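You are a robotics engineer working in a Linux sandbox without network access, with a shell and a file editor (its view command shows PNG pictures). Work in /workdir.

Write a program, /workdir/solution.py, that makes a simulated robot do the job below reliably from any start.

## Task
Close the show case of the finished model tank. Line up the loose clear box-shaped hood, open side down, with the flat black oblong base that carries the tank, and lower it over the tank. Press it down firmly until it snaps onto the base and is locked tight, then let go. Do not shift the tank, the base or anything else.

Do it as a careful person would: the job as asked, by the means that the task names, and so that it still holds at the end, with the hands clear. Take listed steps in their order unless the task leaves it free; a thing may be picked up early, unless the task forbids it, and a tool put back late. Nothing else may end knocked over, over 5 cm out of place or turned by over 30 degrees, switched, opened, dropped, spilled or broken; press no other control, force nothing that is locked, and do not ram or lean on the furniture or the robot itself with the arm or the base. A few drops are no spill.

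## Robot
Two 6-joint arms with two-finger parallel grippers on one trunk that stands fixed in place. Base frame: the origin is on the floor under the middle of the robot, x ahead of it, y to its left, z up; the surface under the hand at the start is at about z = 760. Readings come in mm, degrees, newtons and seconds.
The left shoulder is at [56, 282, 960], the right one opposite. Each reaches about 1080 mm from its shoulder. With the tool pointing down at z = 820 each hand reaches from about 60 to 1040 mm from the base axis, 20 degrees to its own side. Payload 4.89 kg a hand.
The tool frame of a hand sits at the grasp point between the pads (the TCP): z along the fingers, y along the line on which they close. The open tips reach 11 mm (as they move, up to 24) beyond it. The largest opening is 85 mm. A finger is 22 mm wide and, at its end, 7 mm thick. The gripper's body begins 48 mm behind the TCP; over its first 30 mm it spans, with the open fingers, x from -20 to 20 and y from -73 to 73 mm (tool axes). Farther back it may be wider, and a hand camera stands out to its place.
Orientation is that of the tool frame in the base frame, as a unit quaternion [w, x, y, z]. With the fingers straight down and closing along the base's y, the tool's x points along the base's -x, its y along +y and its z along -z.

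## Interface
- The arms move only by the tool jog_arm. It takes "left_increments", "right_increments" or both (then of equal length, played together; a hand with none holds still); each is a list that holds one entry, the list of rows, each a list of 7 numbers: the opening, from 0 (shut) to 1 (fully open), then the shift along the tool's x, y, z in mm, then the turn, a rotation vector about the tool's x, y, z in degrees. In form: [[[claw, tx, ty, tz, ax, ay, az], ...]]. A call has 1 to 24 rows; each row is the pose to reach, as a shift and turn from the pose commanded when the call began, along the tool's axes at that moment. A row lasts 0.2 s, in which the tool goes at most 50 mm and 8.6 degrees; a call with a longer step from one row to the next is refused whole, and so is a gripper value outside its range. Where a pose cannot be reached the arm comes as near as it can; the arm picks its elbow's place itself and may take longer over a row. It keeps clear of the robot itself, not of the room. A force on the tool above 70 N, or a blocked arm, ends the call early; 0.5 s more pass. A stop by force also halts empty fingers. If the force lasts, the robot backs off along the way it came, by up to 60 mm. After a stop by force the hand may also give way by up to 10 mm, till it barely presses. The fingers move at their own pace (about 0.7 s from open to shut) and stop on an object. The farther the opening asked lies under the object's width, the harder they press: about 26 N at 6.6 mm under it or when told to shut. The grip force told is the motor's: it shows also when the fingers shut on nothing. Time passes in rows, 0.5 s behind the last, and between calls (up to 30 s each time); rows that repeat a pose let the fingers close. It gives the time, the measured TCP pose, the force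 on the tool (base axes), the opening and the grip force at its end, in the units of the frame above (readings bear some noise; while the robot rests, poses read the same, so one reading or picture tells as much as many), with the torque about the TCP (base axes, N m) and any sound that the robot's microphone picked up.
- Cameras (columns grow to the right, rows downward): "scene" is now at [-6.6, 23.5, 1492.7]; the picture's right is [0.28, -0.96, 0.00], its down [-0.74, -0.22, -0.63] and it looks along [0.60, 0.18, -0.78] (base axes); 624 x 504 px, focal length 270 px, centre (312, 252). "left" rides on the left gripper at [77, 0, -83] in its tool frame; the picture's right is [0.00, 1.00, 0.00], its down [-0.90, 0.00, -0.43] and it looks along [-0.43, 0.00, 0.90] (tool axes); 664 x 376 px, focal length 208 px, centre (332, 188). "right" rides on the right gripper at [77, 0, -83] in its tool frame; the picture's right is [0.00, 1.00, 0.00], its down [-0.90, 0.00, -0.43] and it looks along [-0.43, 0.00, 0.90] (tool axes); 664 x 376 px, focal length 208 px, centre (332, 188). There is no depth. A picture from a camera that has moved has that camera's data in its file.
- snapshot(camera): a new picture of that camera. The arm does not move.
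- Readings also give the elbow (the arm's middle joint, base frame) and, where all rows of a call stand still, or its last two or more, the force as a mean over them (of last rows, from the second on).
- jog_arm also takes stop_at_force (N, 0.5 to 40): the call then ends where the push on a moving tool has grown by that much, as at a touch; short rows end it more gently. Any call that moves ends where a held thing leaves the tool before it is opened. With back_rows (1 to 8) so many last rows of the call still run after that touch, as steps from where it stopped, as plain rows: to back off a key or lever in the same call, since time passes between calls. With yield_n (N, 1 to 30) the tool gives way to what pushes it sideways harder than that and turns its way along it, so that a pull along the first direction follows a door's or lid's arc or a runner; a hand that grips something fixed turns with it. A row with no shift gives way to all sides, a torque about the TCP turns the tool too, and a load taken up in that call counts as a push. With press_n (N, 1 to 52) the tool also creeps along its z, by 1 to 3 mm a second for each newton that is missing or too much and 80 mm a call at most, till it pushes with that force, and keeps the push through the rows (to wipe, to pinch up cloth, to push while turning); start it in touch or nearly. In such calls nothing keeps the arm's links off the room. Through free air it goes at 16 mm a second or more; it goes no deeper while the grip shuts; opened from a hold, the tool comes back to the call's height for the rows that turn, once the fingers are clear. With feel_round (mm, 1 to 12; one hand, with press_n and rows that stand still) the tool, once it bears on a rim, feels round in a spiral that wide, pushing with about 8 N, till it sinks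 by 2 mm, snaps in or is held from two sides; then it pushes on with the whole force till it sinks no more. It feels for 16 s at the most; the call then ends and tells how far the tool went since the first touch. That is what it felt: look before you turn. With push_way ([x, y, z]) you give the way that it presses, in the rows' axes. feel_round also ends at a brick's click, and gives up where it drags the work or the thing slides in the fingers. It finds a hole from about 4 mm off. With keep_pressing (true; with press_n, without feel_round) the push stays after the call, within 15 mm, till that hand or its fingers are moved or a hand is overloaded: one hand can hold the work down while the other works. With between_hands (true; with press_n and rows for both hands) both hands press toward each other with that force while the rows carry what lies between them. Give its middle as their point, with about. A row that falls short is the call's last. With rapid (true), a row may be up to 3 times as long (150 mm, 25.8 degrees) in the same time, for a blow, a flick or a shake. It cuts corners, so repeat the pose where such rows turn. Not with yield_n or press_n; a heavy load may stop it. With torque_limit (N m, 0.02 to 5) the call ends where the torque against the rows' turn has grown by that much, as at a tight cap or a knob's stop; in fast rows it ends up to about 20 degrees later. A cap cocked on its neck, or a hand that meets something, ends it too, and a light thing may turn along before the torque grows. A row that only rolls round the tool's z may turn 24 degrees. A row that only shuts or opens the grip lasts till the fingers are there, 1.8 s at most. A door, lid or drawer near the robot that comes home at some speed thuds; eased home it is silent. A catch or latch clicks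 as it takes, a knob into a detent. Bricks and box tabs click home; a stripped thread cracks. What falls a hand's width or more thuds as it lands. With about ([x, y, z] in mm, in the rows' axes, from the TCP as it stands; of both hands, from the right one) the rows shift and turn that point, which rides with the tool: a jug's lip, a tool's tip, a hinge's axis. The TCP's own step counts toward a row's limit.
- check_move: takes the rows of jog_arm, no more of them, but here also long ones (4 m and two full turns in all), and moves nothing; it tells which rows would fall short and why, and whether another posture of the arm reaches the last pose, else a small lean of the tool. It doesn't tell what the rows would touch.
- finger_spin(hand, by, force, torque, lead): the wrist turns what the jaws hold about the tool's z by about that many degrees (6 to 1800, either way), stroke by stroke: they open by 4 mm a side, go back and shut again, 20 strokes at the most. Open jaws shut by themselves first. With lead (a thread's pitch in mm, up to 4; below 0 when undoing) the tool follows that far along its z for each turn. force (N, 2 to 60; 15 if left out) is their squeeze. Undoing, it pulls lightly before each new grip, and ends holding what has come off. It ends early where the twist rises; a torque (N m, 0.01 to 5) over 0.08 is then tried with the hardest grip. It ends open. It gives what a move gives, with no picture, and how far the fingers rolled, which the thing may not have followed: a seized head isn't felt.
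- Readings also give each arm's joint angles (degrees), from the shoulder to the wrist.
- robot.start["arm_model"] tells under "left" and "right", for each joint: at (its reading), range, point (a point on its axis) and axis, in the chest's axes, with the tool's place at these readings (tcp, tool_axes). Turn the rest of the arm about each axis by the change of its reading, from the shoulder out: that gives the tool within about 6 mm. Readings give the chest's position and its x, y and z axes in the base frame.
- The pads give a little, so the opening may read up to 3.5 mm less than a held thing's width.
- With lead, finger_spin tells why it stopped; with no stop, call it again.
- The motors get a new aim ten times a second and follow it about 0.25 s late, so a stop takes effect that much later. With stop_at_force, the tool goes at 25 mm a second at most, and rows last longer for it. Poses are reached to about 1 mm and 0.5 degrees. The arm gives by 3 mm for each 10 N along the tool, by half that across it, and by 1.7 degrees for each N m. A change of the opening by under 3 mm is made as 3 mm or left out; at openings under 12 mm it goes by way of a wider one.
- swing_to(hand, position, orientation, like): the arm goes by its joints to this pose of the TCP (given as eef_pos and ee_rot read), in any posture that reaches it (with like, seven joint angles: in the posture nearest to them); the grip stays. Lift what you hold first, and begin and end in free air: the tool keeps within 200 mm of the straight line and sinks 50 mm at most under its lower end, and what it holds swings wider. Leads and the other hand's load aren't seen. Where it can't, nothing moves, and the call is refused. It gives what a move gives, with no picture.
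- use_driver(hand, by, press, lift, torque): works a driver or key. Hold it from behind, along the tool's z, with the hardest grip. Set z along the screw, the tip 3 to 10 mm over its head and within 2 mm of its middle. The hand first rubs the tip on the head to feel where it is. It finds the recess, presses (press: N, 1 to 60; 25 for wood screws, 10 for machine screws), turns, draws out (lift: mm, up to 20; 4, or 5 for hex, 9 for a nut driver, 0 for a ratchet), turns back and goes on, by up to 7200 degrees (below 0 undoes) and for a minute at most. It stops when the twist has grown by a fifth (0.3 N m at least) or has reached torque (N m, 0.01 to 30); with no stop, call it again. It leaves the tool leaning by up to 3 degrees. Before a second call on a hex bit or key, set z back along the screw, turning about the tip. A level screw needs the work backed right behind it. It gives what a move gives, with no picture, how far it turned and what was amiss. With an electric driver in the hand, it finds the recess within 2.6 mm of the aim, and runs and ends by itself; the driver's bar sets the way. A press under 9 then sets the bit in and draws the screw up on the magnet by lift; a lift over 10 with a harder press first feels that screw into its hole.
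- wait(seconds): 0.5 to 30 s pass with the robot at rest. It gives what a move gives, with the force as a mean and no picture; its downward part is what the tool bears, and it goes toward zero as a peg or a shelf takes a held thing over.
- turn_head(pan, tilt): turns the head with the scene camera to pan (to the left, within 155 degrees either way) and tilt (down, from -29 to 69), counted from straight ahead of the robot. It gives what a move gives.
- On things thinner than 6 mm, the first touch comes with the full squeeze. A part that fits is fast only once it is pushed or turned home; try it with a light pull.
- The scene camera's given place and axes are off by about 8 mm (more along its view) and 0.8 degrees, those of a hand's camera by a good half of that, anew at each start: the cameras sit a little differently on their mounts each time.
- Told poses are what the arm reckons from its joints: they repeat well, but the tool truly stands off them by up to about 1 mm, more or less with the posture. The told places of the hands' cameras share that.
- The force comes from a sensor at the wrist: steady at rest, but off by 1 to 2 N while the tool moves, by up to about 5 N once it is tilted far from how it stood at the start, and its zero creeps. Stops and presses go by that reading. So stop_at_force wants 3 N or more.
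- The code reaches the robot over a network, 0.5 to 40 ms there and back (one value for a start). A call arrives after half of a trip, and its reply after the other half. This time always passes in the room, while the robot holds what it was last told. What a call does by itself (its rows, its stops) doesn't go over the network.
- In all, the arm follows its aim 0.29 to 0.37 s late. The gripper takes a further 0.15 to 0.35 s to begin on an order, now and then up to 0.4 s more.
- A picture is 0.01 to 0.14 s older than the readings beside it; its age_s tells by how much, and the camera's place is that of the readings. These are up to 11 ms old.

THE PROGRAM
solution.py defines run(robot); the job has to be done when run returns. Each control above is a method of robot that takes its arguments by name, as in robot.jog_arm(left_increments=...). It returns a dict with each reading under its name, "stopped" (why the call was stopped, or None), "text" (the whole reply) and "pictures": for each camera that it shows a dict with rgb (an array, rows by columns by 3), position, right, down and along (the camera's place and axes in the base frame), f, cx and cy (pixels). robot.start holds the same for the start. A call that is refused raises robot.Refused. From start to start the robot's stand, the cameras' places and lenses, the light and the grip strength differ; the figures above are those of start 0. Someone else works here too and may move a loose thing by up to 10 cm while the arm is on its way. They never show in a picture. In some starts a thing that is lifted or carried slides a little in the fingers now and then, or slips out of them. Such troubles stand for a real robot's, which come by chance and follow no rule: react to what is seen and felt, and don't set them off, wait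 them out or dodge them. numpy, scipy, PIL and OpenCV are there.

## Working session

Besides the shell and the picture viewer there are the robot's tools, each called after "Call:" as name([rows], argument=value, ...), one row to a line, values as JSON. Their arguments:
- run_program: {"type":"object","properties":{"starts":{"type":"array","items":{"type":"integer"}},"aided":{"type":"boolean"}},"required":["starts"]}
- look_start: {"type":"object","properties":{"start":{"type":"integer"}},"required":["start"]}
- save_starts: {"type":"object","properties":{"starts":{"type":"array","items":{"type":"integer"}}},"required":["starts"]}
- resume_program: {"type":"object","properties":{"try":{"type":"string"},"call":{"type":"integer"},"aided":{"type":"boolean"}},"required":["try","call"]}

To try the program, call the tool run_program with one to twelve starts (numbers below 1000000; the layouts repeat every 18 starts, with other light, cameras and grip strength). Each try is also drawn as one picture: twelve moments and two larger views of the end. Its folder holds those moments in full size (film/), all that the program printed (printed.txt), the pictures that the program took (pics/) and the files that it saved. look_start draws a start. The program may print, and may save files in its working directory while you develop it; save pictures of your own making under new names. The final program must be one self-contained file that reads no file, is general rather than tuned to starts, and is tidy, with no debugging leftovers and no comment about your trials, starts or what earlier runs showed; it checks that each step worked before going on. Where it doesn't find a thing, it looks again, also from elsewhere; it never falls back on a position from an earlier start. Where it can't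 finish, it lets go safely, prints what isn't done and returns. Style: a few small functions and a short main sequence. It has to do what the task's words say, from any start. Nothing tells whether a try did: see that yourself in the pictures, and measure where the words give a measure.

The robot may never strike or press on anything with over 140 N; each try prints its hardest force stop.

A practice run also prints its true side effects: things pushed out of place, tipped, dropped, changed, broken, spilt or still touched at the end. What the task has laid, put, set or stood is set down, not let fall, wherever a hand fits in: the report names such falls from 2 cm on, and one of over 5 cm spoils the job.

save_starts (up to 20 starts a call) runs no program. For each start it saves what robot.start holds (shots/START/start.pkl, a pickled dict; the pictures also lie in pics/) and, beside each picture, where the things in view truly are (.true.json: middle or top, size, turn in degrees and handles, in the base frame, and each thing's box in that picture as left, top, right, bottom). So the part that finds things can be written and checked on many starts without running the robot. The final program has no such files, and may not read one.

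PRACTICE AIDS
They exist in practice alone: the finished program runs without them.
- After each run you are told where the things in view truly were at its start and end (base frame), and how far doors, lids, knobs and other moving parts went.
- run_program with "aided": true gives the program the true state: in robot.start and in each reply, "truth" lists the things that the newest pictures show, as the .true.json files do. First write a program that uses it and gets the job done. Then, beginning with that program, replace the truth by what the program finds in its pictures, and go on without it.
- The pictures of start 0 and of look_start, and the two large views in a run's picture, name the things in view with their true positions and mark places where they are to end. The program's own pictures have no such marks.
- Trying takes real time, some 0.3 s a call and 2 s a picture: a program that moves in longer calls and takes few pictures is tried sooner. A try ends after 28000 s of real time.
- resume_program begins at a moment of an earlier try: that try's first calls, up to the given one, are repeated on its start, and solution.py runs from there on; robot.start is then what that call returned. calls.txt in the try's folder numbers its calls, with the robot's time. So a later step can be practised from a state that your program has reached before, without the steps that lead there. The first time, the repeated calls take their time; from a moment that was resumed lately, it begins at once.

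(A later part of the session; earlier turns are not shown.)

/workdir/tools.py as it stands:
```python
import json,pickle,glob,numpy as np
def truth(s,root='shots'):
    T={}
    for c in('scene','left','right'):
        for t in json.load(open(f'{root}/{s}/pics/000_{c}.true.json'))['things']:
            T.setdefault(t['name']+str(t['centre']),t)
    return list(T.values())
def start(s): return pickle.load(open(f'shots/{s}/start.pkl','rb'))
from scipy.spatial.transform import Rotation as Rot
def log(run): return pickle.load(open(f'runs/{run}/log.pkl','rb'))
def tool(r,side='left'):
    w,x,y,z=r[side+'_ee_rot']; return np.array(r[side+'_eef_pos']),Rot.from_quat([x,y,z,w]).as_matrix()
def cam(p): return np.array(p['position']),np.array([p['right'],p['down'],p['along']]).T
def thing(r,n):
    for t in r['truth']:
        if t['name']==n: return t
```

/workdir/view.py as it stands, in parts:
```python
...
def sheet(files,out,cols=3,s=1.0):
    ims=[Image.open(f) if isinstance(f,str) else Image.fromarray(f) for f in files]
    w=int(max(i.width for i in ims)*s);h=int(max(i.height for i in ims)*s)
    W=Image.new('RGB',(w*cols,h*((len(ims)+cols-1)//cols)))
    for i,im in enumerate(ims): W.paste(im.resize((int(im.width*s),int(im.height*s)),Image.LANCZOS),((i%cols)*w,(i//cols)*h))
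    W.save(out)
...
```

```bash
cd /workdir; cat > b5.py <<'E'
from b1 import *
L=[r for r in log('007_start8') if r['tag'] in('go','y,yaw','x','updown')]
p,R=L[0]['cmd']; off=R.T@(cam(L[0]['pictures']['left'])[0]-p); C0=R.T@cam(L[0]['pictures']['left'])[1]
out=[]
for r in L:
    p,R=r['cmd']; c,C=cam(r['pictures']['left']); Q=C@C0.T; e=c-Q@off
    yaw=lambda R:np.degrees(np.arctan2(-R[1,0],-R[0,0]))
    out.append([p[0]-880,e[0]-880,p[1]-80,e[1]-80,yaw(R),yaw(Q)])
out=np.array(out)
for n,i,g in(('x',0,1),('y',2,1),('yaw',4,.5)):
    o=out[np.argsort(out[:,i],kind='stable')]; o=o[abs(o[:,i])>1e-6]
    print(n,' '.join('%.2f>%.2f'%tuple(q) for q in o[:,i:i+2]))
print(pickle.load(open('shots/8/start.pkl','rb'))['left_eef_pos'])
E
python3 b5.py; grep -h "^touch" runs/003_start0/printed.txt | cut -c100-700
```

```text
x -1.16>-1.30 -0.63>-0.32 -0.50>-0.91 -0.37>-0.71 -0.25>-0.20 0.05>-0.39 0.06>-0.49 0.21>0.30 0.25>-0.19 0.25>-0.19 0.50>-0.20 0.50>1.20 0.65>0.79 0.68>0.79 0.75>0.98 0.75>1.20 1.00>1.10 1.00>1.11 1.25>1.09 1.25>2.20 1.50>2.27
y -1.00>-0.20 -0.75>-0.29 -0.50>-0.43 -0.33>-0.04 -0.31>-0.03 -0.27>-0.15 -0.27>0.37 -0.25>-0.42 -0.11>-0.14 -0.07>0.28 0.25>-0.02 0.25>0.85 0.47>0.27 0.50>0.49 0.50>0.55 0.52>0.86 0.75>0.93 0.75>0.55 1.00>0.92 1.00>0.56 1.25>0.93 1.25>1.62 1.50>0.93 1.50>1.80 1.75>1.82 1.75>1.80 2.00>1.80
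yaw -0.48>-0.49 -0.36>-0.49 -0.25>0.02 -0.24>0.01 -0.14>0.02 -0.12>0.00 -0.06>0.00 -0.03>0.03 0.01>0.03 0.07>-0.00 0.07>0.03 0.12>0.01 0.12>0.01 0.13>0.03 0.24>0.52 0.24>0.00 0.36>0.52 0.36>0.50 0.48>0.51 0.48>0.49 0.60>0.49 0.60>0.50 0.72>1.01 0.72>0.49 0.84>1.01 0.84>1.03 0.96>1.01
[575.3, 276.4, 1007.5]
'stopped': "stopped in row 9 (left hand): the force on the tool changed by as much as was asked; the commanded pose now lies on the row's line, as far along as the tool got", 'time': 18.7, 'stopped in row 9 (left hand)': "the force on the tool changed by as much as was asked; the commanded pose now lies on the row's line, as far along as the tool got"}
```

```bash
cd /workdir && ls && cat lib_dev.py tools.py b1.py view.py gen_exp.py && ls runs
```

```text
__pycache__
b1.py
b2.py
b3.py
b4.py
b5.py
gen_exp.py
lib_dev.py
pics
runs
shots
solution.py
start0
tools.py
view.py
import pickle, math
import numpy as np
from scipy.spatial.transform import Rotation as Rot

def down(yaw=0., pitch=0., roll=0.):
    return Rot.from_euler('ZYX',[yaw,pitch,roll],degrees=True).as_matrix()@np.diag([-1.,1.,-1.])

class Arm:
    def __init__(s, robot, side):
        s.robot, s.side = robot, side
        s.last = robot.start
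        s.p, s.R = s.measured()
        s.claw = 1.0
    def measured(s, r=None):
        r = r or s.last
        w,x,y,z = r[s.side+'_ee_rot']
        return np.array(r[s.side+'_eef_pos'],float), Rot.from_quat([x,y,z,w]).as_matrix()
    def go(s, p=None, R=None, claw=None, step=40., turn=8., hold=0, **kw):
        p = s.p if p is None else np.array(p,float); R = s.R if R is None else R
        if claw is not None: s.claw = claw
        while True:
            d = s.R.T@(p-s.p); rv = Rot.from_matrix(s.R.T@R).as_rotvec(degrees=True)
            n = max(1, math.ceil(max(np.linalg.norm(d)/step, np.linalg.norm(rv)/turn)))
            m = min(n, 24-hold)
            rows = [[s.claw, *map(float,d*k/n), *map(float,rv*k/n)] for k in range(1,m+1)]
            if m==n: rows += [rows[-1]]*hold
            s.last = s.robot.jog_arm(**{s.side+'_increments':[rows]}, **kw)
            if s.last['stopped']:
                s.p, s.R = s.measured(); return s.last
            s.p, s.R = s.p+s.R@(d*m/n), s.R@Rot.from_rotvec(rv*m/n,degrees=True).as_matrix()
            if m==n: return s.last
def find(r,name):
    for t in r.get('truth',[]):
        if t['name']==name: return t
import json,pickle,glob,numpy as np
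def truth(s,root='shots'):
    T={}
    for c in('scene','left','right'):
        for t in json.load(open(f'{root}/{s}/pics/000_{c}.true.json'))['things']:
            T.setdefault(t['name']+str(t['centre']),t)
    return list(T.values())
def start(s): return pickle.load(open(f'shots/{s}/start.pkl','rb'))
from scipy.spatial.transform import Rotation as Rot
def log(run): return pickle.load(open(f'runs/{run}/log.pkl','rb'))
def tool(r,side='left'):
    w,x,y,z=r[side+'_ee_rot']; return np.array(r[side+'_eef_pos']),Rot.from_quat([x,y,z,w]).as_matrix()
def cam(p): return np.array(p['position']),np.array([p['right'],p['down'],p['along']]).T
def thing(r,n):
    for t in r['truth']:
        if t['name']==n: return t
from tools import *
from scipy.ndimage import map_coordinates, gaussian_filter1d
from scipy.optimize import least_squares
np.set_printoptions(precision=2,suppress=True,linewidth=150)
def rz(a): return Rot.from_euler('z',a,degrees=True).as_matrix()
def proj(pic,d,P,dv=None):
    c,C=cam(pic)
    if dv is not None: c=c+dv
    c=c+C@d[:3]; C=C@Rot.from_rotvec(d[3:6],degrees=True).as_matrix()
    q=(P-c)@C
    return q[...,:2]/q[...,2:]*pic['f']+[pic['cx']-.5,pic['cy']-.5]
def outline(pic,b,inset=3.,h1=8.):
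    c,_=cam(pic); c=rz(b[3]).T@(c-b[:3]); out=[]
    for ax,sg in((0,1),(0,-1),(1,1),(1,-1)):
        H=(85,40)
        e,z=max(((H[ax],2.5),(H[ax],7.3),(H[ax]-inset,11.3)),key=lambda k:(k[0]-sg*c[ax])/(c[2]-k[1]))
        t=np.arange(-H[1-ax]+5,H[1-ax]-4.9,2.5); P=np.zeros((len(t),3)); P[:,ax]=sg*e; P[:,1-ax]=t; P[:,2]=z
        N=np.zeros(3); N[ax]=sg; T=np.zeros(3); T[1-ax]=1
        out.append((P,N,T,z))
    return out
def measure(pic,d,b,w):
    g=pic['rgb'].astype(float).mean(2); res=[]
    for k,(P,N,T,z) in enumerate(outline(pic,b)):
        W=lambda X:proj(pic,d,X@rz(b[3]).T+b[:3])
        u=W(P); t=W(P+T)-u; t/=np.linalg.norm(t,axis=1)[:,None]; n=t[:,::-1]*[1,-1]; n*=np.sign(((W(P+N)-u)*n).sum(1))[:,None]
        s=np.arange(-w-4,w+4.01,.25)
        X=u[:,None,None]+n[:,None,None]*s[None,:,None,None]+t[:,None,None]*np.array([-1,0,1.])[None,None,:,None]
        pr=map_coordinates(g,[X[...,1],X[...,0]],order=1,cval=np.nan).mean(2)
        gr=gaussian_filter1d(pr,3,axis=1,order=1); gr[:,:16]=0; gr[:,-16:]=0; gr=np.nan_to_num(gr)
        i=gr.argmax(1).clip(16,len(s)-17); r=np.arange(len(i))
        a,m,c=gr[r,i-1],gr[r,i],gr[r,i+1]
        o=s[i]+.25*.5*(a-c)/(a-2*m+c-1e-9)
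        ok=(pr[r,i-10]<.5*pr[r,i+10])&(pr[r,i+10]>90)&(pr[r,i-10]<75)&(abs(o)<w)
        res.append((k,z,P[ok],(u+n*o[:,None])[ok],n[ok]))
    return res
def fit(pics,b0,sv=0.15):
    x=np.r_[np.zeros(6),b0,0,np.zeros(3*len(pics))]
    def res(x,M,split=False):
        R=[]
        for j,(pic,m) in enumerate(zip(pics,M)):
            for k,z,P,u,n in m:
                R.append(((proj(pic,x[:6],P@rz(x[9]).T+x[6:9],x[11+3*j:14+3*j])-u)*n).sum(1)+x[10])
        if split: return R
        return np.r_[np.concatenate(R)/.5,x[:3]/5,x[3:6]/.5,(x[8]-760)/2,x[10]/.3,x[11:]/sv]
    for w in(12,6,3,2):
        M=[measure(p,x[:6],x[6:10],w) for p in pics]
        x=least_squares(res,x,args=(M,),loss='soft_l1').x
    return x,M,res(x,M,True)
if __name__=='__main__':
  for s in [1,2,3,4,5,6,7,9,10,11,12,13]:
    L=log(f'005_start{s}'); pics=[r['pictures']['left'] for r in L if r['tag'] in('base','survey')]
    c=thing(L[2],'show case')['centre']
    x,M,R=fit(pics,[c[0],c[1],760,0])
    print(s,'cam',x[:6],'base',x[6:10]-[c[0],c[1],760,0],'bias %.2f'%x[10],'dv',np.abs(x[11:]).max().round(2),'rms',np.std(np.concatenate(R)).round(2))
    if s in(1,5,13):
        for j in range(len(pics)): print('    ',[(int(m[1]),len(r),round(float(np.median(r)),2) if len(r) else 0,round(float(np.std(r)),2) if len(r) else 0) for m,r in zip(M[j],R[4*j:])])
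import sys,glob
from PIL import Image
def sheet(files,out,cols=3,s=1.0):
    ims=[Image.open(f) if isinstance(f,str) else Image.fromarray(f) for f in files]
    w=int(max(i.width for i in ims)*s);h=int(max(i.height for i in ims)*s)
    W=Image.new('RGB',(w*cols,h*((len(ims)+cols-1)//cols)))
    for i,im in enumerate(ims): W.paste(im.resize((int(im.width*s),int(im.height*s)),Image.LANCZOS),((i%cols)*w,(i//cols)*h))
    W.save(out)
if __name__=='__main__':
    fs=sorted(f for f in glob.glob(sys.argv[1]+'/pics/*.png') if '/000_' not in f)
    if len(sys.argv)>2: fs=[fs[int(i)] for i in sys.argv[2].split(',')]
    print([f.split('/')[-1] for f in fs]); sheet(fs,'pics/v.png')
from tools import *
offs=[(1,0,0),(2,0,0),(3,0,0),(0,1,0),(0,2,0),(0,3,0),(0,0,1),(0,0,2),(-1.5,-1.5,0),(-4,0,0),(-2,0,0),(0,-2,0)]
tab=[(start(s)['left_eef_pos'],o) for s,o in zip([1,2,3,4,5,6,7,9,10,11,12,13],offs)]
src=open('lib_dev.py').read()+f"\nTAB={tab}\n"+'''
def run(robot):
    a=Arm(robot,'left'); o=Arm(robot,'right')
    off=(0,0,0)
    for p,q in TAB:
        if np.linalg.norm(a.p-p)<2: off=q
    out=open('out.txt','w'); P=lambda *x:print(*x,file=out,flush=True)
    P('OFF',off)
    log=[]; T={}
    def say(n,r):
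        P(n,r['left_eef_pos'],r['left_ft_force'],r['left_ft_torque'],r['left_gripper_width'],r['left_finger_force'],(r['stopped'] or '')[-95:-50],r.get('heard',''))
        return r
    def shot(tag):
        r=robot.snapshot(camera='left'); r['last']=a.last; r['tag']=tag; log.append(r)
        for t in r['truth']:
            if t['name'] in('show case','show case hood','finished model tank'):
                v=(t['centre'],t['yaw'],t['tilt'])
                if T.get(t['name'])!=v: P('   ',tag,t['name'],v)
                T[t['name']]=v
    def at(n,dz,dx=0):
        c,y,_=T[n]; y=(y-90+90)%180-90
        return np.array(c)+[dx*math.cos(math.radians(y)),dx*math.sin(math.radians(y)),dz],y
    H,B='show case hood','show case'
    def job():
        o.go([480,-450,1080])
        a.go([600,30,1080],down(0,15),hold=1); shot('survey')
        a.go([680,130,1020],down(0,5),hold=1); shot('survey')
        p,y=at(B,150,-40); a.go(p,down(y),hold=1); shot('base')
        p,y=at(B,90,-10); a.go(p,down(y+45),hold=1); shot('base')
        p,y=at(B,90,-10); a.go(p,down(y-45),hold=1); shot('base')
        for k in range(3):
            p,y=at(H,120); a.go(p,down(y),hold=1); shot('hood')
            if T[H][2]>3: return
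            p,y=at(H,60); a.go(p,down(y),hold=1); shot('hood')
            p,y=at(H,45); a.go(p,down(y),hold=1); shot('hood')
            p,y=at(H,8); say('down',a.go(p,down(y),stop_at_force=6))
            say('shut',a.go(claw=0.8,hold=3)); shot('grip')
            if a.last['left_gripper_width']<76: a.go(claw=1,hold=2); a.go(a.p+[0,0,70]); continue
            g=a.measured()[0]-at(H,0)[0]
            r=say('lift',a.go(a.p+[0,0,65],hold=1)); shot('lift')
            if not r['stopped']:
                p,y=at(B,85+g[2]); r=say('over',a.go(p,down(y),step=25,hold=1)); shot('over')
            if not r['stopped']:
                p,y=at(B,38+g[2]); p=p+[off[0]+g[0],off[1]+g[1],0]
                r=a.go(p,down(y+off[2]),step=15,hold=1)
            if not r['stopped']: break
            a.go(a.p+[0,0,60],claw=1,hold=1); shot('dropped')
        else: return
        e=p-a.measured()[0]; say('low',a.go(a.p+e,hold=1)); shot('low')
        say('touch',a.go(a.p-[0,0,12],step=1,stop_at_force=4))
        for f in (8,12,16,20):
            r=a.go(hold=5,press_n=f); say('press%d'%f,r)
            a.p[2]=a.measured()[0][2]
            if r.get('heard'): break
        shot('pressed')
        a.go(claw=1,hold=3); a.go(a.p+[0,0,70],hold=1); shot('end')
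    job()
    pickle.dump(log,open('log.pkl','wb'))
'''
open('solution.py','w').write(src)
002_start0
003_start0
004_start1
004_start10
004_start11
004_start12
004_start2
004_start3
004_start4
004_start5
004_start6
004_start7
004_start8
004_start9
005_start1
005_start10
005_start11
005_start12
005_start13
005_start2
005_start3
005_start4
005_start5
005_start6
005_start7
005_start9
006_start8
007_start8
```

```bash
cd /workdir && python -c "
from tools import *
from view import sheet
L=log('005_start5')
print([(i,r['tag']) for i,r in enumerate(L)])
sheet([r['pictures']['left']['rgb'] for r in L][:12],'pics/v.png')
"; python b1.py
```

```text
[(0, 'survey'), (1, 'survey'), (2, 'base'), (3, 'base'), (4, 'base'), (5, 'hood'), (6, 'hood'), (7, 'hood'), (8, 'grip'), (9, 'lift'), (10, 'over'), (11, 'low'), (12, 'pressed'), (13, 'end')]
1 cam [-1.63  1.56 -8.96  0.15  0.05  0.31] base [-0.9   1.05  1.8   0.12] bias -0.23 dv 0.09 rms 0.1
     [(11, 28, -0.01, 0.05), (2, 29, -0.09, 0.07), (7, 65, 0.03, 0.13), (2, 65, -0.0, 0.09)]
     [(7, 29, -0.13, 0.05), (2, 29, -0.09, 0.05), (2, 65, 0.05, 0.1), (7, 65, 0.03, 0.07)]
     [(11, 27, -0.04, 0.06), (2, 29, -0.02, 0.1), (7, 65, -0.02, 0.11), (7, 65, 0.01, 0.08)]
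     [(11, 18, -0.04, 0.04), (7, 29, -0.01, 0.05), (7, 37, 0.04, 0.08), (2, 65, -0.01, 0.12)]
     [(11, 19, -0.03, 0.07), (7, 29, -0.01, 0.05), (2, 65, 0.0, 0.11), (7, 39, 0.08, 0.05)]
2 cam [ 0.99  1.53 -0.3   0.43 -0.67 -0.09] base [-0.53 -0.03 -0.11  0.05] bias -0.06 dv 0.12 rms 0.11
3 cam [-2.84 -0.96 -3.38 -0.13  0.35  0.15] base [ 0.83 -0.39  2.06  0.02] bias -0.46 dv 0.11 rms 0.1
4 cam [-0.98  1.61 -7.63  0.26  0.32  0.08] base [-1.02 -0.96  0.28  0.13] bias -0.17 dv 0.15 rms 0.11
5 cam [-1.58 -5.81 -3.71 -0.32 -0.14  0.07] base [-0.46  1.35  0.47 -0.11] bias -0.11 dv 0.28 rms 0.1
     [(11, 27, -0.03, 0.02), (2, 29, -0.03, 0.04), (7, 65, 0.02, 0.14), (2, 65, 0.03, 0.07)]
     [(7, 28, -0.09, 0.04), (2, 29, -0.06, 0.03), (2, 65, -0.06, 0.1), (7, 65, -0.03, 0.09)]
     [(11, 27, 0.02, 0.07), (2, 29, 0.08, 0.05), (7, 65, -0.06, 0.13), (7, 65, -0.04, 0.1)]
     [(11, 24, -0.09, 0.07), (7, 29, -0.06, 0.06), (7, 28, 0.08, 0.07), (2, 65, 0.02, 0.11)]
     [(11, 25, 0.01, 0.07), (7, 14, -0.03, 0.03), (2, 65, 0.04, 0.08), (7, 34, 0.12, 0.06)]
6 cam [ -5.76  -3.98 -10.11   0.12  -0.05  -0.16] base [ 0.29 -0.94  2.03  0.12] bias -0.16 dv 0.15 rms 0.12
7 cam [ 1.45  1.44 -8.83  0.34  0.79 -0.15] base [ 0.48  1.09  0.25 -0.07] bias -0.36 dv 0.11 rms 0.1
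9 cam [ 2.93  1.88  0.98 -0.18 -0.36 -0.25] base [0.42 1.4  0.78 0.1 ] bias -0.40 dv 0.18 rms 0.1
10 cam [-1.34 10.75  3.54  0.07 -0.15  0.03] base [-0.07  0.16  1.89 -0.  ] bias -0.16 dv 0.14 rms 0.1
11 cam [-3.77 -1.84  3.99  0.13  0.53 -0.17] base [ 0.32 -1.23 -0.08  0.01] bias -0.23 dv 0.13 rms 0.11
12 cam [ 3.58 -1.48  0.37 -0.05  0.27 -0.14] base [-1.06 -1.22 -0.47 -0.01] bias -0.32 dv 0.66 rms 0.1
13 cam [ 2.88 -2.24  5.88  0.18  0.06  0.42] base [-1.03 -0.01  1.34 -0.04] bias -0.11 dv 0.2 rms 0.12
     [(11, 26, 0.12, 0.05), (2, 29, 0.05, 0.06), (7, 65, -0.03, 0.12), (2, 65, -0.01, 0.09)]
     [(7, 27, -0.14, 0.04), (2, 29, -0.12, 0.08), (7, 65, -0.01, 0.19), (7, 65, -0.01, 0.13)]
     [(11, 27, 0.02, 0.1), (2, 29, 0.05, 0.12), (7, 65, -0.05, 0.13), (7, 65, -0.02, 0.09)]
     [(11, 26, -0.08, 0.06), (7, 29, -0.04, 0.05), (7, 32, 0.1, 0.05), (2, 52, 0.02, 0.07)]
     [(11, 24, -0.02, 0.09), (7, 24, -0.03, 0.03), (2, 65, 0.04, 0.08), (7, 28, 0.12, 0.09)]
```

View /workdir/pics/v.png

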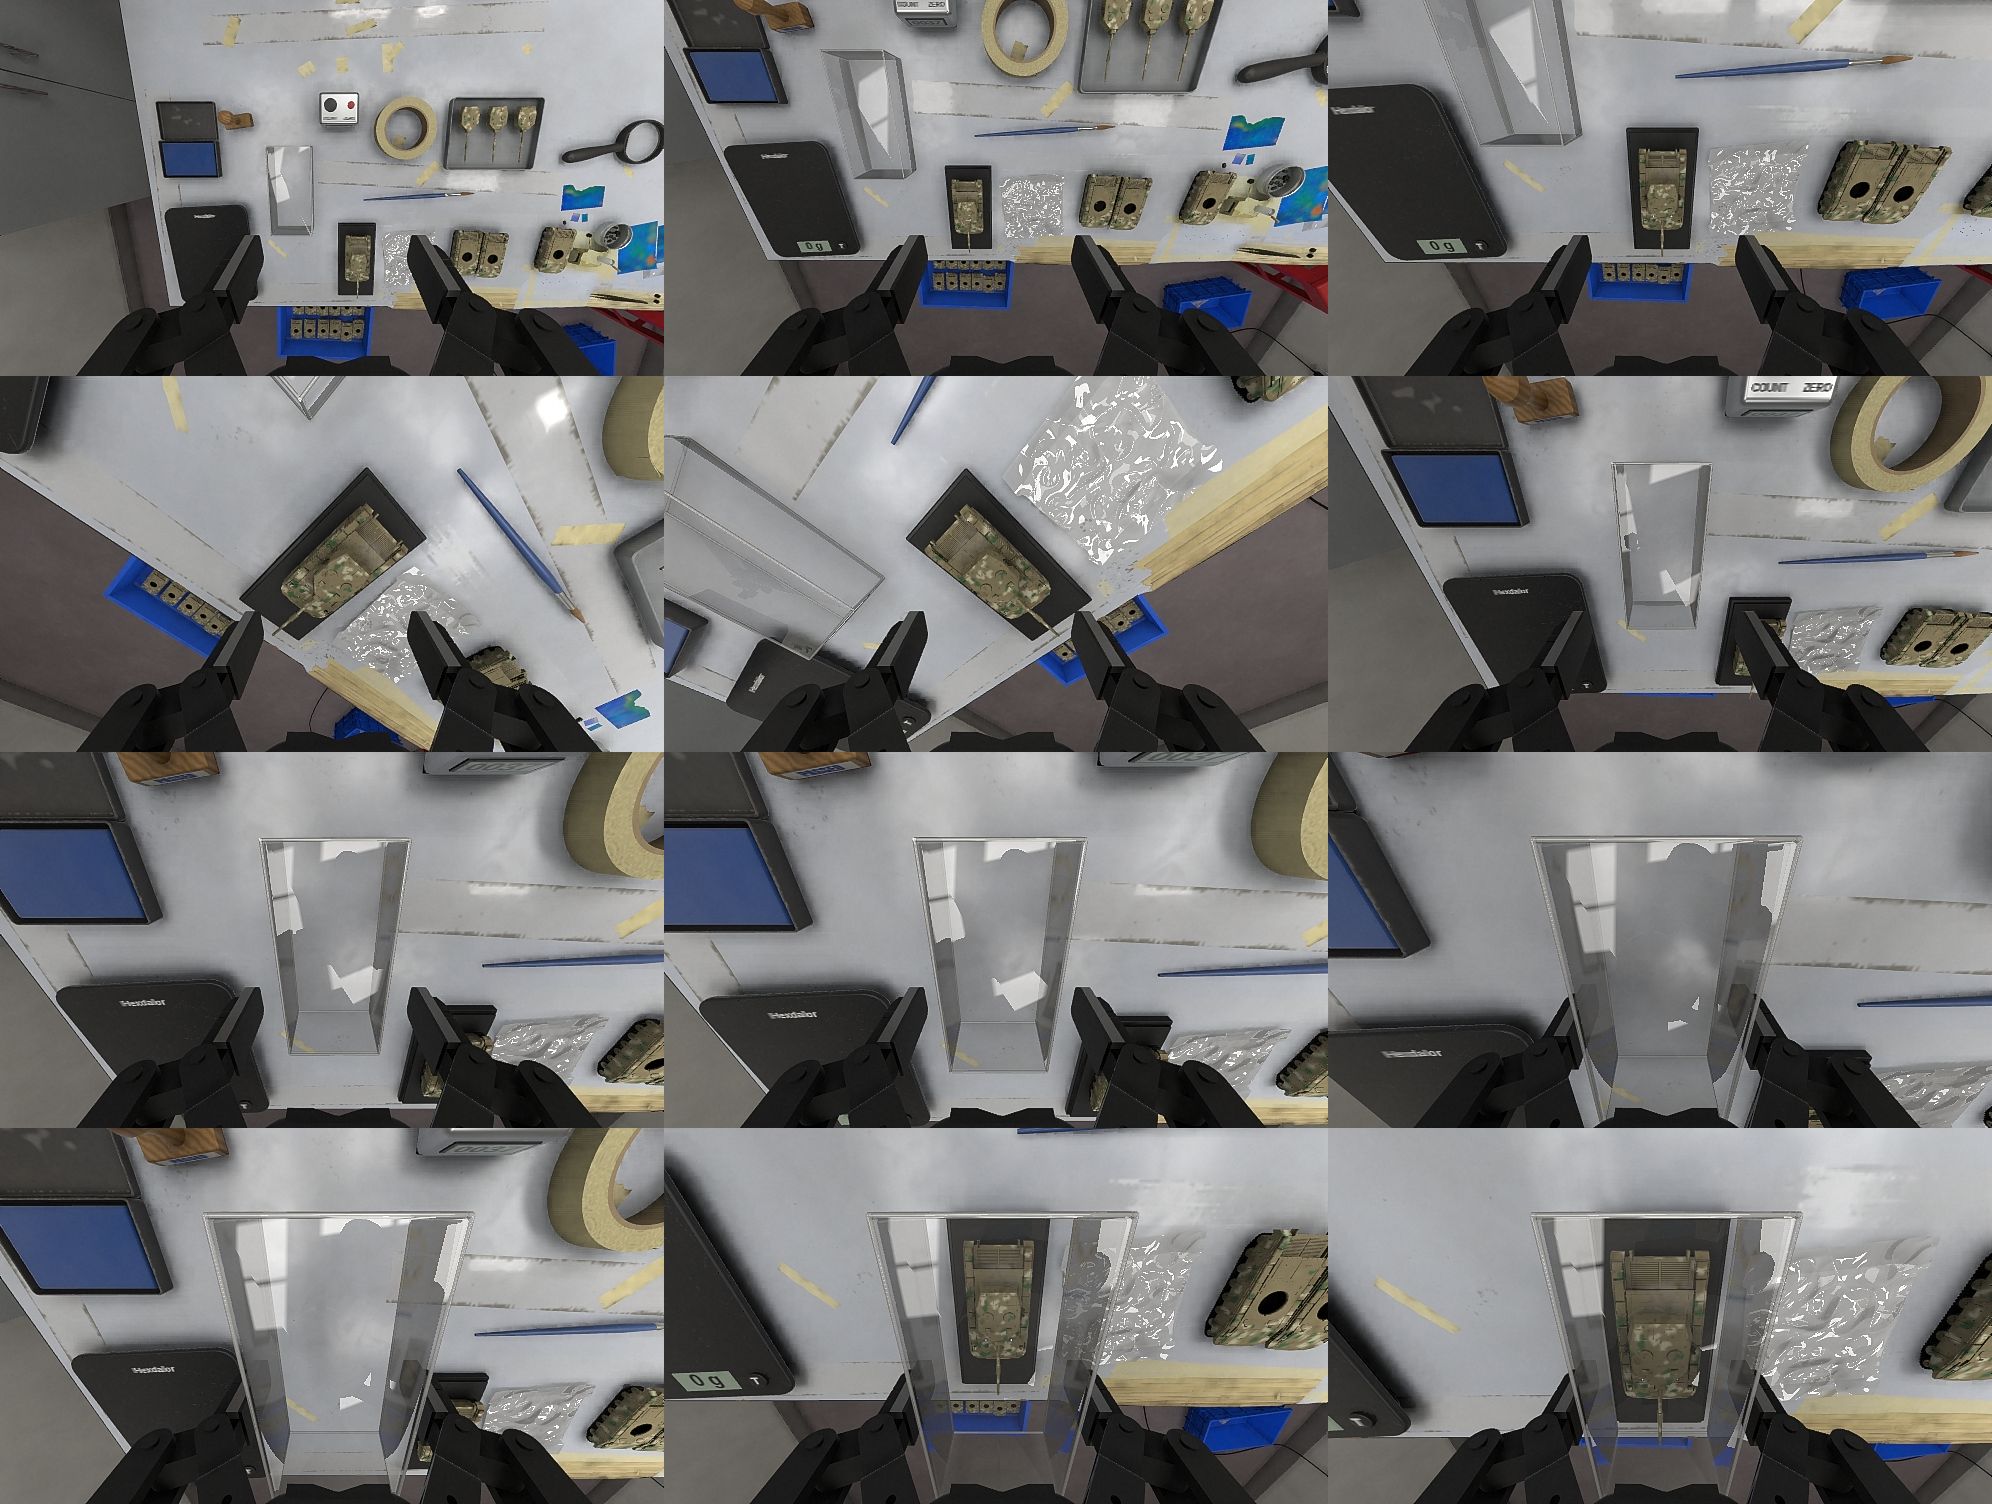

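```bash
cd /workdir && python -c "
from tools import *
from view import sheet
import cv2
ims=[]
for s,i in ((5,9),(5,10),(13,10),(3,10)):
    L=log(f'005_start{s}')
    ims.append(cv2.resize(L[i]['pictures']['left']['rgb'][60:376,170:500],None,fx=3,fy=3,interpolation=cv2.INTER_CUBIC))
sheet(ims,'pics/v.png',cols=2)
"
```

```text
(no output)
```

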